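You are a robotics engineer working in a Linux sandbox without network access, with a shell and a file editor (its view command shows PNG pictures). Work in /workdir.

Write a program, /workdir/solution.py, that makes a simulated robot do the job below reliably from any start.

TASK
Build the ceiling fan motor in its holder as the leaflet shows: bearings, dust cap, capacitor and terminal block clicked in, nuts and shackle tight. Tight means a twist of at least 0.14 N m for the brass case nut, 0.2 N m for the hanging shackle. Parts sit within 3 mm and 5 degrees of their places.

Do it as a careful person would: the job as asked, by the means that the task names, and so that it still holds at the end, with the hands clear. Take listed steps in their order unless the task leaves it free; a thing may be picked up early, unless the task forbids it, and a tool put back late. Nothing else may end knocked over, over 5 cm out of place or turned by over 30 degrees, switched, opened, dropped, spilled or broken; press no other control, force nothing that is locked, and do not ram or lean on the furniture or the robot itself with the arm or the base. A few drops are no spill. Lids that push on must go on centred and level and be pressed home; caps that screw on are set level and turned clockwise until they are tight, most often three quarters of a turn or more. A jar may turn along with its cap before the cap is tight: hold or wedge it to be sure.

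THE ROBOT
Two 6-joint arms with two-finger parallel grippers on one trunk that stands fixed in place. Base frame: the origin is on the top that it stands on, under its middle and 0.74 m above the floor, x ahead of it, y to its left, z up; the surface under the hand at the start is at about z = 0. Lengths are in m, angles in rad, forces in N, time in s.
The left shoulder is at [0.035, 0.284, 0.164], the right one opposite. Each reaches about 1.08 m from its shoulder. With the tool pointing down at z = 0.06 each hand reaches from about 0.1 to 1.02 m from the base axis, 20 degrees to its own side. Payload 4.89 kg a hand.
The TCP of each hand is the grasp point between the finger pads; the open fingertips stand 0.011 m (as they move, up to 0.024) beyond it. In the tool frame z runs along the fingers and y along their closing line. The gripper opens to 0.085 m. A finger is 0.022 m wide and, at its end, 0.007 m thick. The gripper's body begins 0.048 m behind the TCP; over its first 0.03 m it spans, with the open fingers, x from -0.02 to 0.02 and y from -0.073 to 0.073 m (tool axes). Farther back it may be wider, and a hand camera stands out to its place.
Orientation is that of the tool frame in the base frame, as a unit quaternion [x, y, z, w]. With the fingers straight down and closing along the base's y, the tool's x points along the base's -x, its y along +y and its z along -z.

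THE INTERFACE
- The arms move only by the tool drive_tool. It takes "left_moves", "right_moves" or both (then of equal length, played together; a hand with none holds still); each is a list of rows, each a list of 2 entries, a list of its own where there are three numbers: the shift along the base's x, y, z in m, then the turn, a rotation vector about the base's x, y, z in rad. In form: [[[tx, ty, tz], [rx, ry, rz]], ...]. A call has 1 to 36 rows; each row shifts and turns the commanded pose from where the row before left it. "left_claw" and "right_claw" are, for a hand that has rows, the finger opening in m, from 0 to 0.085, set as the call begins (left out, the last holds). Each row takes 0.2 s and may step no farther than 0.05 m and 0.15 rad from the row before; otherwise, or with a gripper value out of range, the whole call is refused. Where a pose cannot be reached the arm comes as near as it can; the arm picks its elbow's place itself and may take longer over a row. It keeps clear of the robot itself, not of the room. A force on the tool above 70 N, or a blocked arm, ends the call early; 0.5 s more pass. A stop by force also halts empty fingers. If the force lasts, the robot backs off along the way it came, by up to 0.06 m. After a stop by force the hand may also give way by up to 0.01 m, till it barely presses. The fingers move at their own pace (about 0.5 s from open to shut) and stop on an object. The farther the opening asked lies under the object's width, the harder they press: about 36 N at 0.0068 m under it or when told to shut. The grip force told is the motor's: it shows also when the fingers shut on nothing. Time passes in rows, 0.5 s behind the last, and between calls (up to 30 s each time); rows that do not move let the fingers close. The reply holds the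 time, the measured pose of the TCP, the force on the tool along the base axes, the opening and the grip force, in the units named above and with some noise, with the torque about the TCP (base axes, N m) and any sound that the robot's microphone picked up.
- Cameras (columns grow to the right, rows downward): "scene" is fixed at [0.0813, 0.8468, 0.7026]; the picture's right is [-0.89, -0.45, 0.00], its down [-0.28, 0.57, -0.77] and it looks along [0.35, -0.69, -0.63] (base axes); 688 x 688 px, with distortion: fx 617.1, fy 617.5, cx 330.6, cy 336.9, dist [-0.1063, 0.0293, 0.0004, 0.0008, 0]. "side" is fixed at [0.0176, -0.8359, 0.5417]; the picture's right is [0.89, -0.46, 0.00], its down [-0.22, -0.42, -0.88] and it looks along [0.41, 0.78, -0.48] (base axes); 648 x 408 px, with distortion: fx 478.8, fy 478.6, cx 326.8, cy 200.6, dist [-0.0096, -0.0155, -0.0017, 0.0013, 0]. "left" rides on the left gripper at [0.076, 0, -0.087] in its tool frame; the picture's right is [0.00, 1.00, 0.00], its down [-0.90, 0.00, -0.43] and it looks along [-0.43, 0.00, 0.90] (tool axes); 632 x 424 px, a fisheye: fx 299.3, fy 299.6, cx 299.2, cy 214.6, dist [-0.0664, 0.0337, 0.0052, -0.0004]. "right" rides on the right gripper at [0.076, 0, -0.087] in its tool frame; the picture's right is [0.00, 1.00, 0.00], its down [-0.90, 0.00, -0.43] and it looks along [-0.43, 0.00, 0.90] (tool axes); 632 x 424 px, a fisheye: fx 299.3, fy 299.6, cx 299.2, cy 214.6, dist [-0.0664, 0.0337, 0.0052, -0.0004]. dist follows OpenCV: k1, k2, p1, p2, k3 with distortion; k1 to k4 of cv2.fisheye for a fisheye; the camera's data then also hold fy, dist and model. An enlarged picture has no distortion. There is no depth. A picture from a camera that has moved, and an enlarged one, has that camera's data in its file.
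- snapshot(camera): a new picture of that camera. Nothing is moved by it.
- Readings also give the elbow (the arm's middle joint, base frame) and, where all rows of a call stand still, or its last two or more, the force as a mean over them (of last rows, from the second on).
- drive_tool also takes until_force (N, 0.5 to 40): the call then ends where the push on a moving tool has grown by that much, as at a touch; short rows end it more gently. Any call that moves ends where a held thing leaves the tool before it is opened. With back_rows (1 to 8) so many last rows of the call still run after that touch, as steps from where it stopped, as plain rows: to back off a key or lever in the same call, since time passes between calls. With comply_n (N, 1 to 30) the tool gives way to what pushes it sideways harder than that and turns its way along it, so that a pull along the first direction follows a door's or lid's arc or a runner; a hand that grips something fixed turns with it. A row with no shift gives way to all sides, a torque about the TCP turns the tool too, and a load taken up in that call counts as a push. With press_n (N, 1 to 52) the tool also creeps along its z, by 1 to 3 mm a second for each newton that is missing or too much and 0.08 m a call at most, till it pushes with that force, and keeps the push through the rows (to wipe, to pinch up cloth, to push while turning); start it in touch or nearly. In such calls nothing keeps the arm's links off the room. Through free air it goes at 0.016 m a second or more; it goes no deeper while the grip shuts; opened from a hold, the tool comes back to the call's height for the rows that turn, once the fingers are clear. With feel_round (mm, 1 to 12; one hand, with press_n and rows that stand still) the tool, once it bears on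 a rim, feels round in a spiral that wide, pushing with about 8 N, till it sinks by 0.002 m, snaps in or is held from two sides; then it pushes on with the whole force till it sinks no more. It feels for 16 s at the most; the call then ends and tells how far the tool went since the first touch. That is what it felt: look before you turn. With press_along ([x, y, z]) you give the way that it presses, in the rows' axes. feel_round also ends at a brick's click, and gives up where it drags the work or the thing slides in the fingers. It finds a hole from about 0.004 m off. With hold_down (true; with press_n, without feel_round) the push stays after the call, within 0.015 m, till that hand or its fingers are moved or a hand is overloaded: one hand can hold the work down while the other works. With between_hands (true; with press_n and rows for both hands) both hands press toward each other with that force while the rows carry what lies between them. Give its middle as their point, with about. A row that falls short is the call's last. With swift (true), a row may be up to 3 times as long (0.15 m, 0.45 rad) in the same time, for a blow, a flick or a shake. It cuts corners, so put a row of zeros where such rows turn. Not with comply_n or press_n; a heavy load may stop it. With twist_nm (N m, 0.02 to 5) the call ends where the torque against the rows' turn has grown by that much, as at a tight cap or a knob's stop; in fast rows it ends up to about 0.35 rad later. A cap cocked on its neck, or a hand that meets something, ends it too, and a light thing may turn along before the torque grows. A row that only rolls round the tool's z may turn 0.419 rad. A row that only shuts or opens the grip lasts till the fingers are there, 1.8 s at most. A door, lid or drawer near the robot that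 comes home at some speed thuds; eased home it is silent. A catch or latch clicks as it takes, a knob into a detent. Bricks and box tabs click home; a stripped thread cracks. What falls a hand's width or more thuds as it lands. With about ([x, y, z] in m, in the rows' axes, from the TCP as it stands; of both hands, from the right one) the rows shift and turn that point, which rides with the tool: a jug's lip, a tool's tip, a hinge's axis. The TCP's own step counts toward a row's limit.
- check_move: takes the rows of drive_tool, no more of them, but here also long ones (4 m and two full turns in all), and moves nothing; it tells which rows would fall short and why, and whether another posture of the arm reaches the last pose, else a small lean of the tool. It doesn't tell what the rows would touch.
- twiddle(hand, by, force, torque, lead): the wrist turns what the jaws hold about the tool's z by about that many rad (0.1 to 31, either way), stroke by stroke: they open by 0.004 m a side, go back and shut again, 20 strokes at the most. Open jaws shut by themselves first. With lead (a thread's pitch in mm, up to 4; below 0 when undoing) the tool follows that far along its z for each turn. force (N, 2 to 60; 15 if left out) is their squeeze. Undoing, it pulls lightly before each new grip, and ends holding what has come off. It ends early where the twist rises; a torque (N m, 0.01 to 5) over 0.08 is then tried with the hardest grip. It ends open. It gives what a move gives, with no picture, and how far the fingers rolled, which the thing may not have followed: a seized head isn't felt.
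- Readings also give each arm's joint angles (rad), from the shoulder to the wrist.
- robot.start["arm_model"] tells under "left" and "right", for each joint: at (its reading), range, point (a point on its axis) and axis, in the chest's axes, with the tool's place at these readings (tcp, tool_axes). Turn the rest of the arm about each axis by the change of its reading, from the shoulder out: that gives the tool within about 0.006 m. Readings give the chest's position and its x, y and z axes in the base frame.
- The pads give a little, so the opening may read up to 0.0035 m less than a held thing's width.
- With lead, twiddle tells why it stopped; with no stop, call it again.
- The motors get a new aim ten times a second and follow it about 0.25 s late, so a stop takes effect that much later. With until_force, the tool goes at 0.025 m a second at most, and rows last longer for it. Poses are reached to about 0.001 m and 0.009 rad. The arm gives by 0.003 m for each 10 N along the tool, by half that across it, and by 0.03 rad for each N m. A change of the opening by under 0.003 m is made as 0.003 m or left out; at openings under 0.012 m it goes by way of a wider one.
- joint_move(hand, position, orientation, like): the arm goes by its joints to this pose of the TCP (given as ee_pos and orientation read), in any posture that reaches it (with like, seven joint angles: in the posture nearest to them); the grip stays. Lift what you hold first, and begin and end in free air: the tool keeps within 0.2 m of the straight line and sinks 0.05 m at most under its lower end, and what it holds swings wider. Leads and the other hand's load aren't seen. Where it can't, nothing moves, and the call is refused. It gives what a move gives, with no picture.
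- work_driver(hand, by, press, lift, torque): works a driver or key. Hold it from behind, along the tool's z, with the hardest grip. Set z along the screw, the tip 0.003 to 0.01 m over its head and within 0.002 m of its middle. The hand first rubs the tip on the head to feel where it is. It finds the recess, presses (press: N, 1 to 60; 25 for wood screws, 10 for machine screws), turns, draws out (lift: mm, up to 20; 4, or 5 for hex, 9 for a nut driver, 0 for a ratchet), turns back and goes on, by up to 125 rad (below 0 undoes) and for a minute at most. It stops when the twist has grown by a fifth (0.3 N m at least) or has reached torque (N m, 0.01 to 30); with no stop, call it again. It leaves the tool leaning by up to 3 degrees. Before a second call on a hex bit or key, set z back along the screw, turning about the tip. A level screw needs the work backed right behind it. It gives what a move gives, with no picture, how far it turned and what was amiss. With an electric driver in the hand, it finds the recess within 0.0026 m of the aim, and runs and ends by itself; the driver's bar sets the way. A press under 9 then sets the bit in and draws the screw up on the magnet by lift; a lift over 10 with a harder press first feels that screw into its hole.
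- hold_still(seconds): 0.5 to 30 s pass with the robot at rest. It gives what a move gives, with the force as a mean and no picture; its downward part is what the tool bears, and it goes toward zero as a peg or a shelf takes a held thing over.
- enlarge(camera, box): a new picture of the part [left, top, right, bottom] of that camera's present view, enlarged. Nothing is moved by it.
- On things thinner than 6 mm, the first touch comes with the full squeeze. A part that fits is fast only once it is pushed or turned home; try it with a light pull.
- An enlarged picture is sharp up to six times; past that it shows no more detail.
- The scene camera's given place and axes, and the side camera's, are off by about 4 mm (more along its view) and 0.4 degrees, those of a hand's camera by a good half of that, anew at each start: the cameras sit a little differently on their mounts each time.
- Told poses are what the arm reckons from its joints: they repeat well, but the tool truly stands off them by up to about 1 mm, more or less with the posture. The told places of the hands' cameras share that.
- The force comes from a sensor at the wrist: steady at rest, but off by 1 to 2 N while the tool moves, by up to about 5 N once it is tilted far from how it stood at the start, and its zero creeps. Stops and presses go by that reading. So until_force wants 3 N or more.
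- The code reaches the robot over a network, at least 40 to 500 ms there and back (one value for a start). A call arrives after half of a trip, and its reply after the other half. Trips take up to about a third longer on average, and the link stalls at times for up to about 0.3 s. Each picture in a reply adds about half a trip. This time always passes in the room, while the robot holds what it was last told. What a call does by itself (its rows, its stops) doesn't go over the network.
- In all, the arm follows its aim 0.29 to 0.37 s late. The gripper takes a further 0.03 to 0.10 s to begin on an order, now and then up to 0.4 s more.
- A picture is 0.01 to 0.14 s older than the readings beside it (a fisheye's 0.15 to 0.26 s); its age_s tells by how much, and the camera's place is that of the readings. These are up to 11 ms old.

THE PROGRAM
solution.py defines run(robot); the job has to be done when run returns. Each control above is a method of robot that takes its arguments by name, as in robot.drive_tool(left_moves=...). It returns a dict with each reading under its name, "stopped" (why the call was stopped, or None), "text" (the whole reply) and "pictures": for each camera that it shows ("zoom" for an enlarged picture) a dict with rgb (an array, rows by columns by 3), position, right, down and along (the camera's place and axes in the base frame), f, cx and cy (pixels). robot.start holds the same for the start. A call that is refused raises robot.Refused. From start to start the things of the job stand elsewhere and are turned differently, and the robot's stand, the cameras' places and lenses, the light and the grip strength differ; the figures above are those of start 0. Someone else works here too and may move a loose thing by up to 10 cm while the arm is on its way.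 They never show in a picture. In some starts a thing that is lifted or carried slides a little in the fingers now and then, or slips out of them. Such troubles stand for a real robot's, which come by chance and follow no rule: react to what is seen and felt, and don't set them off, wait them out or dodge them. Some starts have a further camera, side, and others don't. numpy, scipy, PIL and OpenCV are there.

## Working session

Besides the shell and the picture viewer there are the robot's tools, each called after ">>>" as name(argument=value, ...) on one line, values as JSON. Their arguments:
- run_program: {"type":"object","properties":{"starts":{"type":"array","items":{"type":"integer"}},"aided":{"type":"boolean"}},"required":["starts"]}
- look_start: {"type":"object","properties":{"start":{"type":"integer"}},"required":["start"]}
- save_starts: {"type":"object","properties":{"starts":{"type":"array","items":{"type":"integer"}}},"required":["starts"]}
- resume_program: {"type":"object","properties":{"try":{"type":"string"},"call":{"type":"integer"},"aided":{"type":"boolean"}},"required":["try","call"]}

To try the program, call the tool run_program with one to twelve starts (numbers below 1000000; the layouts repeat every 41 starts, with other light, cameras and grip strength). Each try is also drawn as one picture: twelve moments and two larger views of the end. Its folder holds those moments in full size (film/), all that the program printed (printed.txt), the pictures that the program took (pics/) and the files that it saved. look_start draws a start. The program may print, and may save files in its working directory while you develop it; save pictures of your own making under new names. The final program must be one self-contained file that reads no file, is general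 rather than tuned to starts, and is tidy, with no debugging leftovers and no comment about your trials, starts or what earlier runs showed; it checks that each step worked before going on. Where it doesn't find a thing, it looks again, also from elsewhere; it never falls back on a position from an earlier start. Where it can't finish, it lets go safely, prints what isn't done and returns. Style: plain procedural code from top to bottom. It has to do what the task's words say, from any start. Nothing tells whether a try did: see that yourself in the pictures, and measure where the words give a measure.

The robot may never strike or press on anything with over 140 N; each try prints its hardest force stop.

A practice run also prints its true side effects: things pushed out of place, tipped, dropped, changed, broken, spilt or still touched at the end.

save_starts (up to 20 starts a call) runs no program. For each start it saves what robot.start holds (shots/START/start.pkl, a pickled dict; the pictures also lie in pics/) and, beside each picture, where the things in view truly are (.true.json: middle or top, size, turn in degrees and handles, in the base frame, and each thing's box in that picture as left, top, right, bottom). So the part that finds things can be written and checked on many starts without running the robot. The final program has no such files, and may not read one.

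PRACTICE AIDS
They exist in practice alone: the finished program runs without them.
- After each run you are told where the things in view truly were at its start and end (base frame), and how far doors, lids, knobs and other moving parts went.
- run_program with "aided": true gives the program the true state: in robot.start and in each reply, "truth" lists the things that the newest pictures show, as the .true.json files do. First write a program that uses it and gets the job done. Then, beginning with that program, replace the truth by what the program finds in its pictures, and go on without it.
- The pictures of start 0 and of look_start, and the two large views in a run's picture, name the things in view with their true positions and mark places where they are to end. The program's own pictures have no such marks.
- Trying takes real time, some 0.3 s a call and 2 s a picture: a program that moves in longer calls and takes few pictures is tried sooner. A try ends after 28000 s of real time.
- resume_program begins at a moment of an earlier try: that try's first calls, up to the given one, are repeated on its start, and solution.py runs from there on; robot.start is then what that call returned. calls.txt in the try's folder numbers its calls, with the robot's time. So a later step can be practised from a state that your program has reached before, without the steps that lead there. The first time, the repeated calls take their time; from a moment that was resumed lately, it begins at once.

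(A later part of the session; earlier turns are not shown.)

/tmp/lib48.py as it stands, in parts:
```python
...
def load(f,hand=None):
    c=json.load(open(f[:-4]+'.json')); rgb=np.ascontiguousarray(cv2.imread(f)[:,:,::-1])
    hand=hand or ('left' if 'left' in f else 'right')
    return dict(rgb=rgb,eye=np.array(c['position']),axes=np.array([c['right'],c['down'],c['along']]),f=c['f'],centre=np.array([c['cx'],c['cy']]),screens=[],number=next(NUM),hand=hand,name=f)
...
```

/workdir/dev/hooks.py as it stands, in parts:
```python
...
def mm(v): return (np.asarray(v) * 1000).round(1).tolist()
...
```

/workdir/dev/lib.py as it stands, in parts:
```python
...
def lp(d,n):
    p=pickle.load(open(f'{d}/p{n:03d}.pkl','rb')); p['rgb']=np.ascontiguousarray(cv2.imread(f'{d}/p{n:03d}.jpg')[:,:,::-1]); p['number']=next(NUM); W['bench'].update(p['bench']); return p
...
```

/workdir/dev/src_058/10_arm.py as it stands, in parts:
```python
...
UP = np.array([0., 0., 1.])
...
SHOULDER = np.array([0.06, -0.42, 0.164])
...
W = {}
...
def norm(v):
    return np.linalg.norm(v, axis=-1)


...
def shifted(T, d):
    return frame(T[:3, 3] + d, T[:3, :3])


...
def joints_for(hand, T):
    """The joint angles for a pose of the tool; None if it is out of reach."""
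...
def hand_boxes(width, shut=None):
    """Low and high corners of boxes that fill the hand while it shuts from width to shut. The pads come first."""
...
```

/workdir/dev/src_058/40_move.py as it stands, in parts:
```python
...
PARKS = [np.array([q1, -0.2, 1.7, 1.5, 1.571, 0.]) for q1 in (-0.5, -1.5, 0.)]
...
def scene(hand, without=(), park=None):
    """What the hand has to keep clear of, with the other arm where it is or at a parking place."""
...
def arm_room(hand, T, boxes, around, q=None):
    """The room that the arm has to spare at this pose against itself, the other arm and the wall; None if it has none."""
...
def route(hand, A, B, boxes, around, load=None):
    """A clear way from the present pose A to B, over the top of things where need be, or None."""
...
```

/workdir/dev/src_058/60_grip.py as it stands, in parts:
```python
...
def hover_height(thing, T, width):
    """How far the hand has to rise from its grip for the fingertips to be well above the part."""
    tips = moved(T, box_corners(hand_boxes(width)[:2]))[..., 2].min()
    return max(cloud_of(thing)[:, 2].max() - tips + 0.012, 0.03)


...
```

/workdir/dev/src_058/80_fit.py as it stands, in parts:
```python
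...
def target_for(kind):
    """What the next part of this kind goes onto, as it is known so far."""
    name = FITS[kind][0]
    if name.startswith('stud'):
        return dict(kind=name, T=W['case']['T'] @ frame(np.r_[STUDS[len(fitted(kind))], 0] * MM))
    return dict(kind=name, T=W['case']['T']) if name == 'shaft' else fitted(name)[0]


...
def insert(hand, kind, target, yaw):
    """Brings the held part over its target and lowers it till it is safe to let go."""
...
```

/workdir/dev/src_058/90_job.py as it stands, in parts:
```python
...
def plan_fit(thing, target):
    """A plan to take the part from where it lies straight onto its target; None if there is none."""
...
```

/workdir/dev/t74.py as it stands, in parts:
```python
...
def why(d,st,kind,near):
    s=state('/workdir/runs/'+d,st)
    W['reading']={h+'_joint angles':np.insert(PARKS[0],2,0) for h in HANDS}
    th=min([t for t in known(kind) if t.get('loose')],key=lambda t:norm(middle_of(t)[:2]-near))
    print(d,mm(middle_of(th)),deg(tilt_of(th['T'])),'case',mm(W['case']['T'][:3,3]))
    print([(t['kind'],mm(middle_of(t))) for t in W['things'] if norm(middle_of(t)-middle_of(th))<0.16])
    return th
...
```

```bash
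cd /workdir && cat src/35_find.py | sed -n 1,75p; cat dev/hooks.py | sed -n 1,60p
```

```text
# ---------------------------------------------------------------- finding the things on the bench

UPRIGHT, ON_SIDE, ON_FLANK, ON_HEAD = (0, 0, 0), (0, np.pi / 2, 0), (np.pi / 2, 0, 0), (np.pi, 0, 0)

# Of each kind: the paint that gives it away, that paint's spread and height in mm, and the ways it can lie.
# A way comes with the turn in degrees after which it looks the same, and a handicap if it shows little detail.
KINDS = {'case': ('iron', 45, 35, [(UPRIGHT, 0, 0)]),
         'cover': ('copper', 45, 15, [(UPRIGHT, 0, 0)]),
         'canopy': ('copper', 20, 45, [(UPRIGHT, 0, 0)]),
         'stator': ('coil', 25, 33, [(UPRIGHT, 0, 0)]),
         'rotor ring': ('yellow', 50, 20, [(UPRIGHT, 0, 0)]),
         'carrier plate': ('navy', 20, 5, [(UPRIGHT, 360, 0)]),
         'tray': (None, 40, 20, [(UPRIGHT, 360, 0)]),
         'stand': (None, 45, 16, [(UPRIGHT, 0, 0.4)]),
         'blue bearing': ('blue', 12, 11, [(UPRIGHT, 0, 0)]),
         'red bearing': ('red', 11, 10, [(UPRIGHT, 0, 0)]),
         'dust cap': ('steel', 15, 12, [(UPRIGHT, 0, 0), (ON_HEAD, 0, 0.1)]),
         'washer': ('steel', 5, 12, [(UPRIGHT, 0, 0)]),
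         'capacitor': ('white', 10, 18, [(ON_SIDE, 360, 0), (UPRIGHT, 0, 0), (ON_HEAD, 0, 0.15)]),
         'shackle': ('grey', 12, 18, [(ON_SIDE, 360, 0), (UPRIGHT, 180, 0), (ON_FLANK, 360, 0.05)]),
         'terminal block': ('white', 8, 14, [(UPRIGHT, 180, 0), (ON_SIDE, 360, 0.2), (ON_FLANK, 360, 0.25),
                                             (ON_HEAD, 180, 0.25)]),
         'sleeve': ('black', 7, 15, [(UPRIGHT, 0, 0), (ON_SIDE, 180, 0)]),
         'nut': ('brass', 7, 14, [(ON_SIDE, 360, 0), (UPRIGHT, 0, 0.08), (ON_HEAD, 0, 0.05)]),
         'spacer': ('brass', 7, 12, [(UPRIGHT, 0, 0), (ON_SIDE, 180, 0)])}

ON_STAND = 0.0043
FLAT_TOPPED = ('tray', 'holder', 'stand', 'dust cap', 'red bearing', 'blue bearing')

# The work place as it stands round the holder: the bench from its edge to the tape, the leaflet and the wall.
BENCH_SIDES = (-0.53, 0.44)
LEAFLET_FOOT, LEAFLET_TOP, LEAFLET_HALF = 0.165, (0.329, 0.265), 0.215
WALL = 0.36


def form_of(thing):
    return W['shapes'][thing['kind']]


def middle_of(thing):
    return moved(thing['T'], form_of(thing)['middle'])


def cloud_of(thing):
    return moved(thing['T'], form_of(thing)['cloud'])


def resting(kind, R, spot):
    """The pose in which a part with these axes has its middle over the spot and its lowest point at its height."""
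    form = W['shapes'][kind]
    middle = R @ form['middle']
    return frame(np.asarray(spot) - [middle[0], middle[1], (form['cloud'] @ R[2]).min() * (R[2, 2] < 0.99)], R)


def rest_axes(way, period, step=15):
    return [rot([0, 0, np.radians(yaw)]) @ rot(way) for yaw in range(0, period or 1, step)]


def supports(spot, things):
    """The heights at which something at about this spot could rest: on the bench or on one of the things."""
    tops = np.vstack([cloud_of(thing) for thing in things if thing['kind'] in FLAT_TOPPED] + [np.ones((1, 3))])
    tops = tops[norm(tops[:, :2] - spot[:2]) < 0.02]
    heights = set()
    for offset in ((0, 0), (0.009, 0), (-0.009, 0), (0, 0.009), (0, -0.009)):
        heights.add(round(tops[norm(tops[:, :2] - spot[:2] - offset) < 0.004, 2].max(initial=0.), 3))
    return sorted(heights)


def furniture():
    """Corner points of the robot's feet and trunk and, once the holder is known, of the leaflet."""
    ring = np.array([level(a) for a in np.arange(12) * np.pi / 6])
    solids = [np.vstack([ring * r + (x, y, 0), ring * r + (x, y, 0.2)])
              for x, y, r in ((0.06, -0.42, 0.078), (0.06, 0.42, 0.078), (0.01, 0, 0.06))]


# ======== dev hooks
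import glob, pickle, time, os, sys, traceback, json
DEV = dict(n=0, calls=0, t0=time.time(), pics=[])
def log(*a):
    with open('log.txt', 'a') as f: print(f"[{DEV['calls']} {W['reading'].get('clock',0):.0f}s]", *a, file=f)
def mm(v): return (np.asarray(v) * 1000).round(1).tolist()
def deg(v): return np.degrees(v).round(1).tolist()
_call, _photo = call, photo
def call(name, **a):
    DEV['calls'] += 1
    r = _call(name, **a)
    DEV['last'] = r
    if r.get('stopped') and 'as much as was asked' not in r['stopped'] or name in ('twiddle',) or any(k in a for k in ('press_n',)) or 'thud' in r['text'] or 'sound' in r['text'] or 'heard' in r['text']:
        h = 'left' if 'left_moves' in a or a.get('hand') == 'left' else 'right'
        log('  ', name, {k: v for k, v in a.items() if 'moves' not in k}, '->', [l[:170] for l in r['text'].split('\n') if not l.startswith(('left_', 'right_', 'chest', 'clock', 'left joints', 'right joints'))],
            mm(r[h + '_ee_pos']), 'F', r[h + '_ft_force'], 'M', r[h + '_torque'], 'w', r[h + '_width'])
    if 'truth' in r:
        for t in r['truth']: DEV.setdefault('truth', {})[t['name']] = t
    return r
def photo(hand, point, size):
    aim = W['aim'][hand]; pic = _photo(hand, point, size); open('track.txt', 'a').write(f"{DEV['n'] + 1} {hand} {mm(tool(hand)[:3, 3] - aim[:3, 3])} {mm(rotvec(tool(hand)[:3, :3] @ aim[:3, :3].T))}\n"); DEV['n'] += 1; pic['name'] = n = f"p{DEV['n']:03d}"
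    cv2.imwrite(n + '.jpg', pic['rgb'][:, :, ::-1], [cv2.IMWRITE_JPEG_QUALITY, 97])
    pickle.dump(dict({k: v for k, v in pic.items() if k not in ('rgb', 'layers')}, tool=tool(hand), width=opening(hand), bench=dict(W['bench']), call=DEV['calls']), open(n + '.pkl', 'wb'))
    return pic
def checkpoint(name):
    if DEV.get('nocheck'): return
    pickle.dump(dict(W={k: v for k, v in W.items() if k not in ('robot', 'shapes', 'reading', 'layers')}, calls=DEV['calls'], n=DEV['n'], clock=W['reading']['clock'], ee=W['reading']['right_ee_pos']), open(f"state_{DEV['calls']:04d}_{name}.pkl", 'wb'))
    log('== checkpoint', name, f"real {time.time()-DEV['t0']:.0f}s cpu {time.process_time():.0f}s")
def restore(robot, f=None):
    if f is None:
        for f in sorted(glob.glob('/workdir/runs/*_start' + os.getcwd().split('_start')[-1] + '/state_*.pkl'))[::-1]:
            s = pickle.load(open(f, 'rb'))
            if abs(s.get('clock', -9) - robot.start['clock']) < 2.5 and norm(np.array(s['ee']) - robot.start['right_ee_pos']) < 0.002: break
        else: raise SystemExit('no checkpoint at clock %s' % robot.start['clock'])
    s = pickle.load(open(f, 'rb')); W.clear(); W.update(s['W'], robot=robot, reading=robot.start, shapes=build_shapes()); DEV.update(calls=s['calls'], n=s['n'])
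    W['layers'] = {}; W.setdefault('awkward', []); W.setdefault('perches', []); W.setdefault('taken', 0); W['pictured'] = {}; W.setdefault('heard', False); W.setdefault('misread', {'right': [np.array([-.0008, .0006, -.0002])], 'left': [np.array([.0007, .0001, .0002])]})
_roll = roll
def roll(hand, T, start, end, step, claw, **options):
    stopped = _roll(hand, T, start, end, step, claw, **options)
    if 'twist_nm' in options and DEV.get('truths') and DEV.get('nutlog'):
        DEV['rolled'] = DEV.get('rolled', 0) + (end - start)
        if options['twist_nm'] > 0.2 or stopped or twist_on(hand) > 0.05:
            DEV['calls'] += 1
            r = W['robot'].snapshot(camera=hand)
            nuts = [t for t in r.get('truth', []) if 'nut' in t['name'] and norm(np.array(t['centre'][:2]) - T[:2, 3]) < 0.01]
            if nuts: log('nutyaw', nuts[0]['yaw'], nuts[0]['centre'][2], round(twist_on(hand), 2), round(np.degrees(heading(tool(hand)[:3, 0])), 1), bool(stopped))
    return stopped
DEV['nutlog'] = False
```

```bash
cd /workdir && ls runs/058_start74 | grep -E "state_08" ; sed -n 840,852p runs/058_start74/calls.txt; sed -n 879,896p runs/058_start74/calls.txt | tr '\n' ';'; cat > dev/t95.py <<'EOF'
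__name__='x'; exec(open('/workdir/dev/t74.py').read())
d='/workdir/runs/058_start74'
for f in sorted(glob.glob(d+'/state_08[45]*')):
    s=pickle.load(open(f,'rb')); A=s['W']['aim']['right']; q=joints_for('right',A); print(f[-22:],mm(A[:3,3]),A[:3,2].round(2),A[:3,0].round(2),q if q is None else q.round(2))
th=why('058_start74','0846','dust cap',(0.086,-0.256))
A=lp(d,198)['tool']; W['aim']['right']=A; qA=joints_for('right',A)
W['reading']={'left_joint angles':np.insert(PARKS[0],2,0),'right_joint angles':np.insert(qA,2,0)}
W['misses']=W['misses'][:-1]
plan=plan_fit(th,target_for('dust cap')); print([plan[k] for k in ('hand','park','lean','cost')])
B=shifted(plan['T']@plan['G'],hover_height(th,plan['T']@plan['G'],plan['width'])*UP)
around=scene('right'); boxes=hand_boxes(plan['width']+0.008)
_w=wander
def wander(*a): print('WANDER'); return _w(*a)
P=route('right',A,B,boxes,around); print(len(P))
for T in [A]+P[::2]+[B]:
    q=joints_for('right',T); w=T[:3,3]-0.242*T[:3,2]-SHOULDER
    print(mm(T[:3,3]),q.round(2),'r',round(norm(w[:2]),3),mm(arm_room('right',T,boxes,around) or -1))
EOF
python3 dev/t95.py
```

```text
state_0815_blue_in.pkl
state_0831_blue.pkl
state_0846_recovered.pkl
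state_0847_recovered.pkl
state_0848_recovered.pkl
state_0849_recovered.pkl
state_0899_dust_in.pkl
840 2033.3 s drive_tool
841 2033.4 s enlarge
842 2034.9 s drive_tool
843 2035.0 s enlarge
844 2047.6 s drive_tool
845 2055.6 s drive_tool
846 2059.8 s drive_tool
847 2062.6 s drive_tool
848 2067.8 s drive_tool
849 2074.3 s drive_tool
850 2080.4 s drive_tool
851 2084.6 s drive_tool
852 2084.7 s enlarge
879 2142.8 s enlarge;880 2153.2 s drive_tool;881 2161.2 s drive_tool;882 2169.3 s drive_tool;883 2177.3 s drive_tool;884 2185.3 s drive_tool;885 2186.3 s drive_tool;886 2186.4 s enlarge;887 2189.5 s drive_tool;888 2191.3 s drive_tool;889 2193.1 s drive_tool;890 2203.3 s drive_tool;891 2211.3 s drive_tool;892 2219.3 s drive_tool;893 2227.3 s drive_tool;894 2233.1 s drive_tool;895 2233.2 s enlarge;896 2235.8 s drive_tool;ate_0846_recovered.pkl [576.1, -363.9, 444.7] [ 0.27 -0.83 -0.48] [-0.66  0.21 -0.73] [0.26 0.03 1.64 1.77 2.64 0.86]
ate_0847_recovered.pkl [584.8, -411.1, 309.9] [ 0.2  -0.93 -0.32] [-0.63  0.14 -0.77] None
ate_0848_recovered.pkl [613.8, -444.8, 287.4] [ 0.17 -0.89 -0.43] [-0.71  0.19 -0.67] [0.11 0.23 1.89 2.29 2.69 0.65]
ate_0849_recovered.pkl [124.7, -178.4, 108.0] [-0.27 -0.43 -0.86] [-0.44 -0.74  0.51] [ 0.84 -0.17  2.32  1.63  1.65 -0.17]
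058_start74 [86.5, -256.1, 6.0] 0.0 case [314.9, 31.8, 0.0]
[('dust cap', [86.5, -256.1, 6.0]), ('sleeve', [156.4, -164.7, 13.4]), ('terminal block', [160.6, -384.5, 8.7]), ('shackle', [144.2, -248.0, 13.3])]
['right', 0, 60, np.float64(1.9020114805553952)]
WANDER
175
[310.7, 50.7, 223.4] [0.82 0.73 0.96 0.65 1.55 0.01] r 0.736 61.1
[301.0, 48.4, 218.4] [ 0.84  0.72  1.    0.68  1.57 -0.  ] r 0.73 53.7
[262.7, 51.1, 212.9] [ 0.92  0.68  1.07  0.72  1.6  -0.03] r 0.717 31.4
[225.1, 50.3, 207.2] [ 0.99  0.64  1.15  0.77  1.64 -0.07] r 0.703 17.1
[188.6, 46.0, 201.3] [ 1.07  0.61  1.22  0.81  1.67 -0.1 ] r 0.688 13.1
[189.1, 32.2, 194.7] [ 1.07  0.59  1.27  0.84  1.7  -0.15] r 0.677 17.7
[191.0, 17.8, 188.1] [ 1.07  0.57  1.33  0.87  1.74 -0.2 ] r 0.665 23.6
[175.9, 10.5, 166.9] [ 1.11  0.56  1.4   0.94  1.76 -0.22] r 0.654 12.0
[174.8, 1.3, 131.4] [ 1.1   0.58  1.47  1.02  1.76 -0.22] r 0.646 11.9
[176.9, -1.7, 122.5] [ 1.1   0.56  1.51  1.08  1.77 -0.24] r 0.638 13.6
[187.4, -15.5, 136.9] [ 1.09  0.49  1.57  1.12  1.81 -0.22] r 0.621 24.7
[211.2, -28.8, 163.4] [ 1.04  0.41  1.59  1.14  1.85 -0.18] r 0.606 55.0
[233.1, -44.7, 189.5] [ 0.99  0.33  1.61  1.15  1.88 -0.14] r 0.589 54.4
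[252.9, -62.9, 215.2] [ 0.95  0.25  1.64  1.17  1.92 -0.1 ] r 0.57 54.0
[270.4, -83.3, 240.3] [ 0.9   0.18  1.66  1.18  1.95 -0.06] r 0.548 53.8
[285.3, -105.6, 264.7] [ 0.85  0.1   1.69  1.2   1.98 -0.01] r 0.525 53.8
[297.6, -129.4, 288.4] [0.81 0.02 1.71 1.21 2.02 0.03] r 0.5 53.9
[307.0, -154.5, 311.3] [ 0.76 -0.06  1.73  1.23  2.05  0.07] r 0.474 54.3
[294.5, -153.0, 296.2] [ 0.82 -0.09  1.81  1.3   2.1   0.03] r 0.461 49.3
[281.7, -152.6, 281.7] [ 0.88 -0.11  1.89  1.37  2.15 -0.01] r 0.448 44.6
[268.8, -153.2, 267.7] [ 0.94 -0.14  1.97  1.44  2.21 -0.04] r 0.433 40.2
[270.7, -138.4, 265.4] [ 0.96 -0.14  1.98  1.51  2.22 -0.08] r 0.435 40.5
[287.8, -107.1, 275.6] [ 0.96 -0.11  1.93  1.59  2.19 -0.11] r 0.452 45.5
[305.3, -75.7, 287.6] [ 0.95 -0.08  1.87  1.66  2.16 -0.13] r 0.468 50.4
[322.9, -44.5, 301.3] [ 0.95 -0.05  1.82  1.74  2.13 -0.16] r 0.484 55.4
[333.9, -35.1, 327.3] [ 0.93 -0.07  1.79  1.8   2.11 -0.18] r 0.477 58.7
[336.5, -49.1, 364.1] [ 0.9  -0.15  1.8   1.83  2.1  -0.19] r 0.446 60.3
[336.6, -65.3, 400.5] [ 0.88 -0.23  1.81  1.86  2.09 -0.2 ] r 0.414 61.9
[334.1, -83.5, 436.3] [ 0.85 -0.31  1.82  1.89  2.09 -0.2 ] r 0.379 63.5
[328.9, -103.4, 471.1] [ 0.83 -0.39  1.82  1.92  2.08 -0.21] r 0.343 65.1
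[320.8, -125.0, 504.8] [ 0.8  -0.47  1.83  1.96  2.07 -0.22] r 0.305 66.7
[309.7, -148.0, 537.0] [ 0.78 -0.55  1.84  1.99  2.07 -0.23] r 0.268 68.2
[295.6, -172.1, 567.6] [ 0.75 -0.63  1.84  2.02  2.06 -0.23] r 0.23 69.7
[278.4, -197.1, 596.2] [ 0.73 -0.71  1.85  2.05  2.05 -0.24] r 0.195 71.2
[255.2, -188.6, 589.0] [ 0.81 -0.74  1.89  2.08  2.06 -0.24] r 0.188 71.2
[232.2, -182.2, 581.4] [ 0.88 -0.77  1.94  2.11  2.07 -0.23] r 0.18 71.2
[209.5, -177.9, 573.5] [ 0.96 -0.81  1.98  2.14  2.08 -0.23] r 0.174 71.2
[187.4, -175.4, 565.2] [ 1.04 -0.84  2.02  2.17  2.1  -0.22] r 0.167 71.1
[165.8, -174.7, 556.5] [ 1.12 -0.88  2.06  2.2   2.11 -0.22] r 0.162 71.0
[145.0, -175.6, 547.5] [ 1.2  -0.91  2.11  2.23  2.12 -0.21] r 0.157 70.9
[125.1, -178.0, 538.2] [ 1.28 -0.94  2.15  2.26  2.13 -0.21] r 0.152 70.7
[100.2, -166.6, 521.8] [ 1.36 -0.95  2.18  2.27  2.09 -0.23] r 0.154 73.8
[66.1, -144.7, 498.4] [ 1.44 -0.92  2.2   2.26  2.02 -0.27] r 0.162 62.8
[28.1, -129.3, 474.7] [ 1.52 -0.9   2.21  2.25  1.94 -0.31] r 0.171 40.0
[-12.6, -120.8, 451.0] [ 1.6  -0.87  2.23  2.25  1.86 -0.35] r 0.181 37.8
[-54.9, -119.6, 427.7] [ 1.68 -0.85  2.25  2.24  1.78 -0.4 ] r 0.19 26.7
[-97.5, -125.5, 404.9] [ 1.75 -0.82  2.26  2.23  1.71 -0.44] r 0.2 41.5
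[-139.4, -138.6, 383.0] [ 1.83 -0.8   2.28  2.22  1.63 -0.48] r 0.21 67.8
[-179.5, -158.5, 362.1] [ 1.91 -0.77  2.3   2.21  1.55 -0.52] r 0.219 101.1
[-216.8, -184.7, 342.4] [ 1.99 -0.75  2.32  2.21  1.47 -0.56] r 0.228 129.6
[-250.3, -216.6, 324.1] [ 2.07 -0.72  2.33  2.2   1.4  -0.61] r 0.236 132.6
[-279.3, -253.5, 307.4] [ 2.15 -0.7   2.35  2.19  1.32 -0.65] r 0.244 127.8
[-303.4, -294.4, 292.3] [ 2.22 -0.67  2.37  2.18  1.24 -0.69] r 0.252 122.9
[-321.9, -338.5, 279.0] [ 2.3  -0.64  2.38  2.18  1.16 -0.73] r 0.259 118.1
[-328.0, -356.1, 255.4] [ 2.34 -0.59  2.4   2.17  1.15 -0.74] r 0.272 114.0
[-324.0, -347.6, 220.1] [ 2.35 -0.51  2.41  2.18  1.19 -0.7 ] r 0.291 110.6
[-317.3, -341.5, 185.3] [ 2.35 -0.43  2.42  2.18  1.24 -0.67] r 0.308 107.3
[-300.8, -358.6, 165.4] [ 2.38 -0.43  2.44  2.12  1.27 -0.74] r 0.308 102.9
[-282.7, -375.7, 147.3] [ 2.4  -0.43  2.46  2.06  1.3  -0.82] r 0.307 98.6
[-263.1, -392.7, 130.9] [ 2.42 -0.42  2.47  2.    1.33 -0.9 ] r 0.305 94.4
[-249.2, -389.2, 130.4] [ 2.43 -0.42  2.46  1.94  1.38 -0.93] r 0.306 98.9
[-240.7, -365.9, 145.7] [ 2.41 -0.44  2.41  1.89  1.46 -0.93] r 0.31 109.8
[-230.8, -343.5, 162.9] [ 2.39 -0.45  2.37  1.84  1.53 -0.92] r 0.314 111.6
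[-219.3, -322.1, 181.8] [ 2.37 -0.46  2.33  1.79  1.61 -0.92] r 0.316 101.8
[-206.5, -301.9, 202.4] [ 2.35 -0.47  2.28  1.74  1.69 -0.91] r 0.318 91.9
[-192.5, -282.9, 224.7] [ 2.33 -0.48  2.24  1.7   1.76 -0.91] r 0.318 82.0
[-177.3, -265.5, 248.5] [ 2.32 -0.49  2.19  1.65  1.84 -0.9 ] r 0.317 72.0
[-161.0, -249.7, 273.9] [ 2.3  -0.5   2.15  1.6   1.92 -0.9 ] r 0.315 62.2
[-143.8, -235.6, 300.6] [ 2.28 -0.51  2.11  1.55  1.99 -0.89] r 0.313 52.5
[-138.4, -218.3, 309.0] [ 2.26 -0.48  2.08  1.54  2.04 -0.86] r 0.324 47.4
[-144.4, -196.4, 296.8] [ 2.24 -0.41  2.07  1.57  2.05 -0.8 ] r 0.349 47.1
[-149.3, -174.6, 282.7] [ 2.22 -0.33  2.05  1.59  2.07 -0.73] r 0.374 47.3
[-153.0, -153.1, 266.8] [ 2.2  -0.25  2.04  1.62  2.08 -0.67] r 0.399 47.7
[-152.0, -142.4, 238.0] [ 2.18 -0.18  2.05  1.64  2.08 -0.63] r 0.419 48.8
[-145.6, -145.0, 198.6] [ 2.15 -0.1   2.07  1.64  2.05 -0.62] r 0.434 51.1
[-137.3, -151.4, 161.0] [ 2.12 -0.03  2.1   1.64  2.03 -0.61] r 0.444 36.5
[-127.5, -161.4, 125.8] [ 2.1   0.05  2.13  1.64  2.01 -0.6 ] r 0.45 25.1
[-107.3, -179.3, 106.1] [ 2.09  0.09  2.17  1.61  2.03 -0.59] r 0.442 22.4
[-78.4, -201.1, 102.8] [ 2.09  0.09  2.22  1.55  2.11 -0.58] r 0.424 31.5
[-51.1, -220.9, 102.7] [ 2.1   0.1   2.27  1.49  2.18 -0.56] r 0.403 33.1
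[-30.6, -215.0, 95.4] [ 2.03  0.1   2.3   1.53  2.2  -0.57] r 0.397 27.1
[-9.9, -211.2, 88.5] [ 1.95  0.1   2.32  1.57  2.22 -0.58] r 0.39 22.3
[10.8, -209.6, 81.9] [ 1.87  0.11  2.35  1.61  2.24 -0.58] r 0.383 24.7
[31.4, -210.1, 75.7] [ 1.8   0.11  2.38  1.65  2.26 -0.59] r 0.375 25.9
[51.5, -212.6, 70.0] [ 1.72  0.11  2.41  1.69  2.28 -0.6 ] r 0.368 23.2
[71.0, -217.2, 64.6] [ 1.65  0.11  2.44  1.73  2.3  -0.6 ] r 0.36 15.6
[76.5, -212.5, 58.1] [ 1.63  0.12  2.45  1.78  2.31 -0.58] r 0.359 11.3
[76.2, -232.4, 54.6] [ 1.68  0.09  2.53  1.85  2.35 -0.63] r 0.333 30.3
[77.5, -252.2, 51.5] [ 1.72  0.05  2.61  1.91  2.39 -0.67] r 0.307 17.2
[77.5, -252.2, 51.5] [ 1.72  0.05  2.61  1.91  2.39 -0.67] r 0.307 17.2
```

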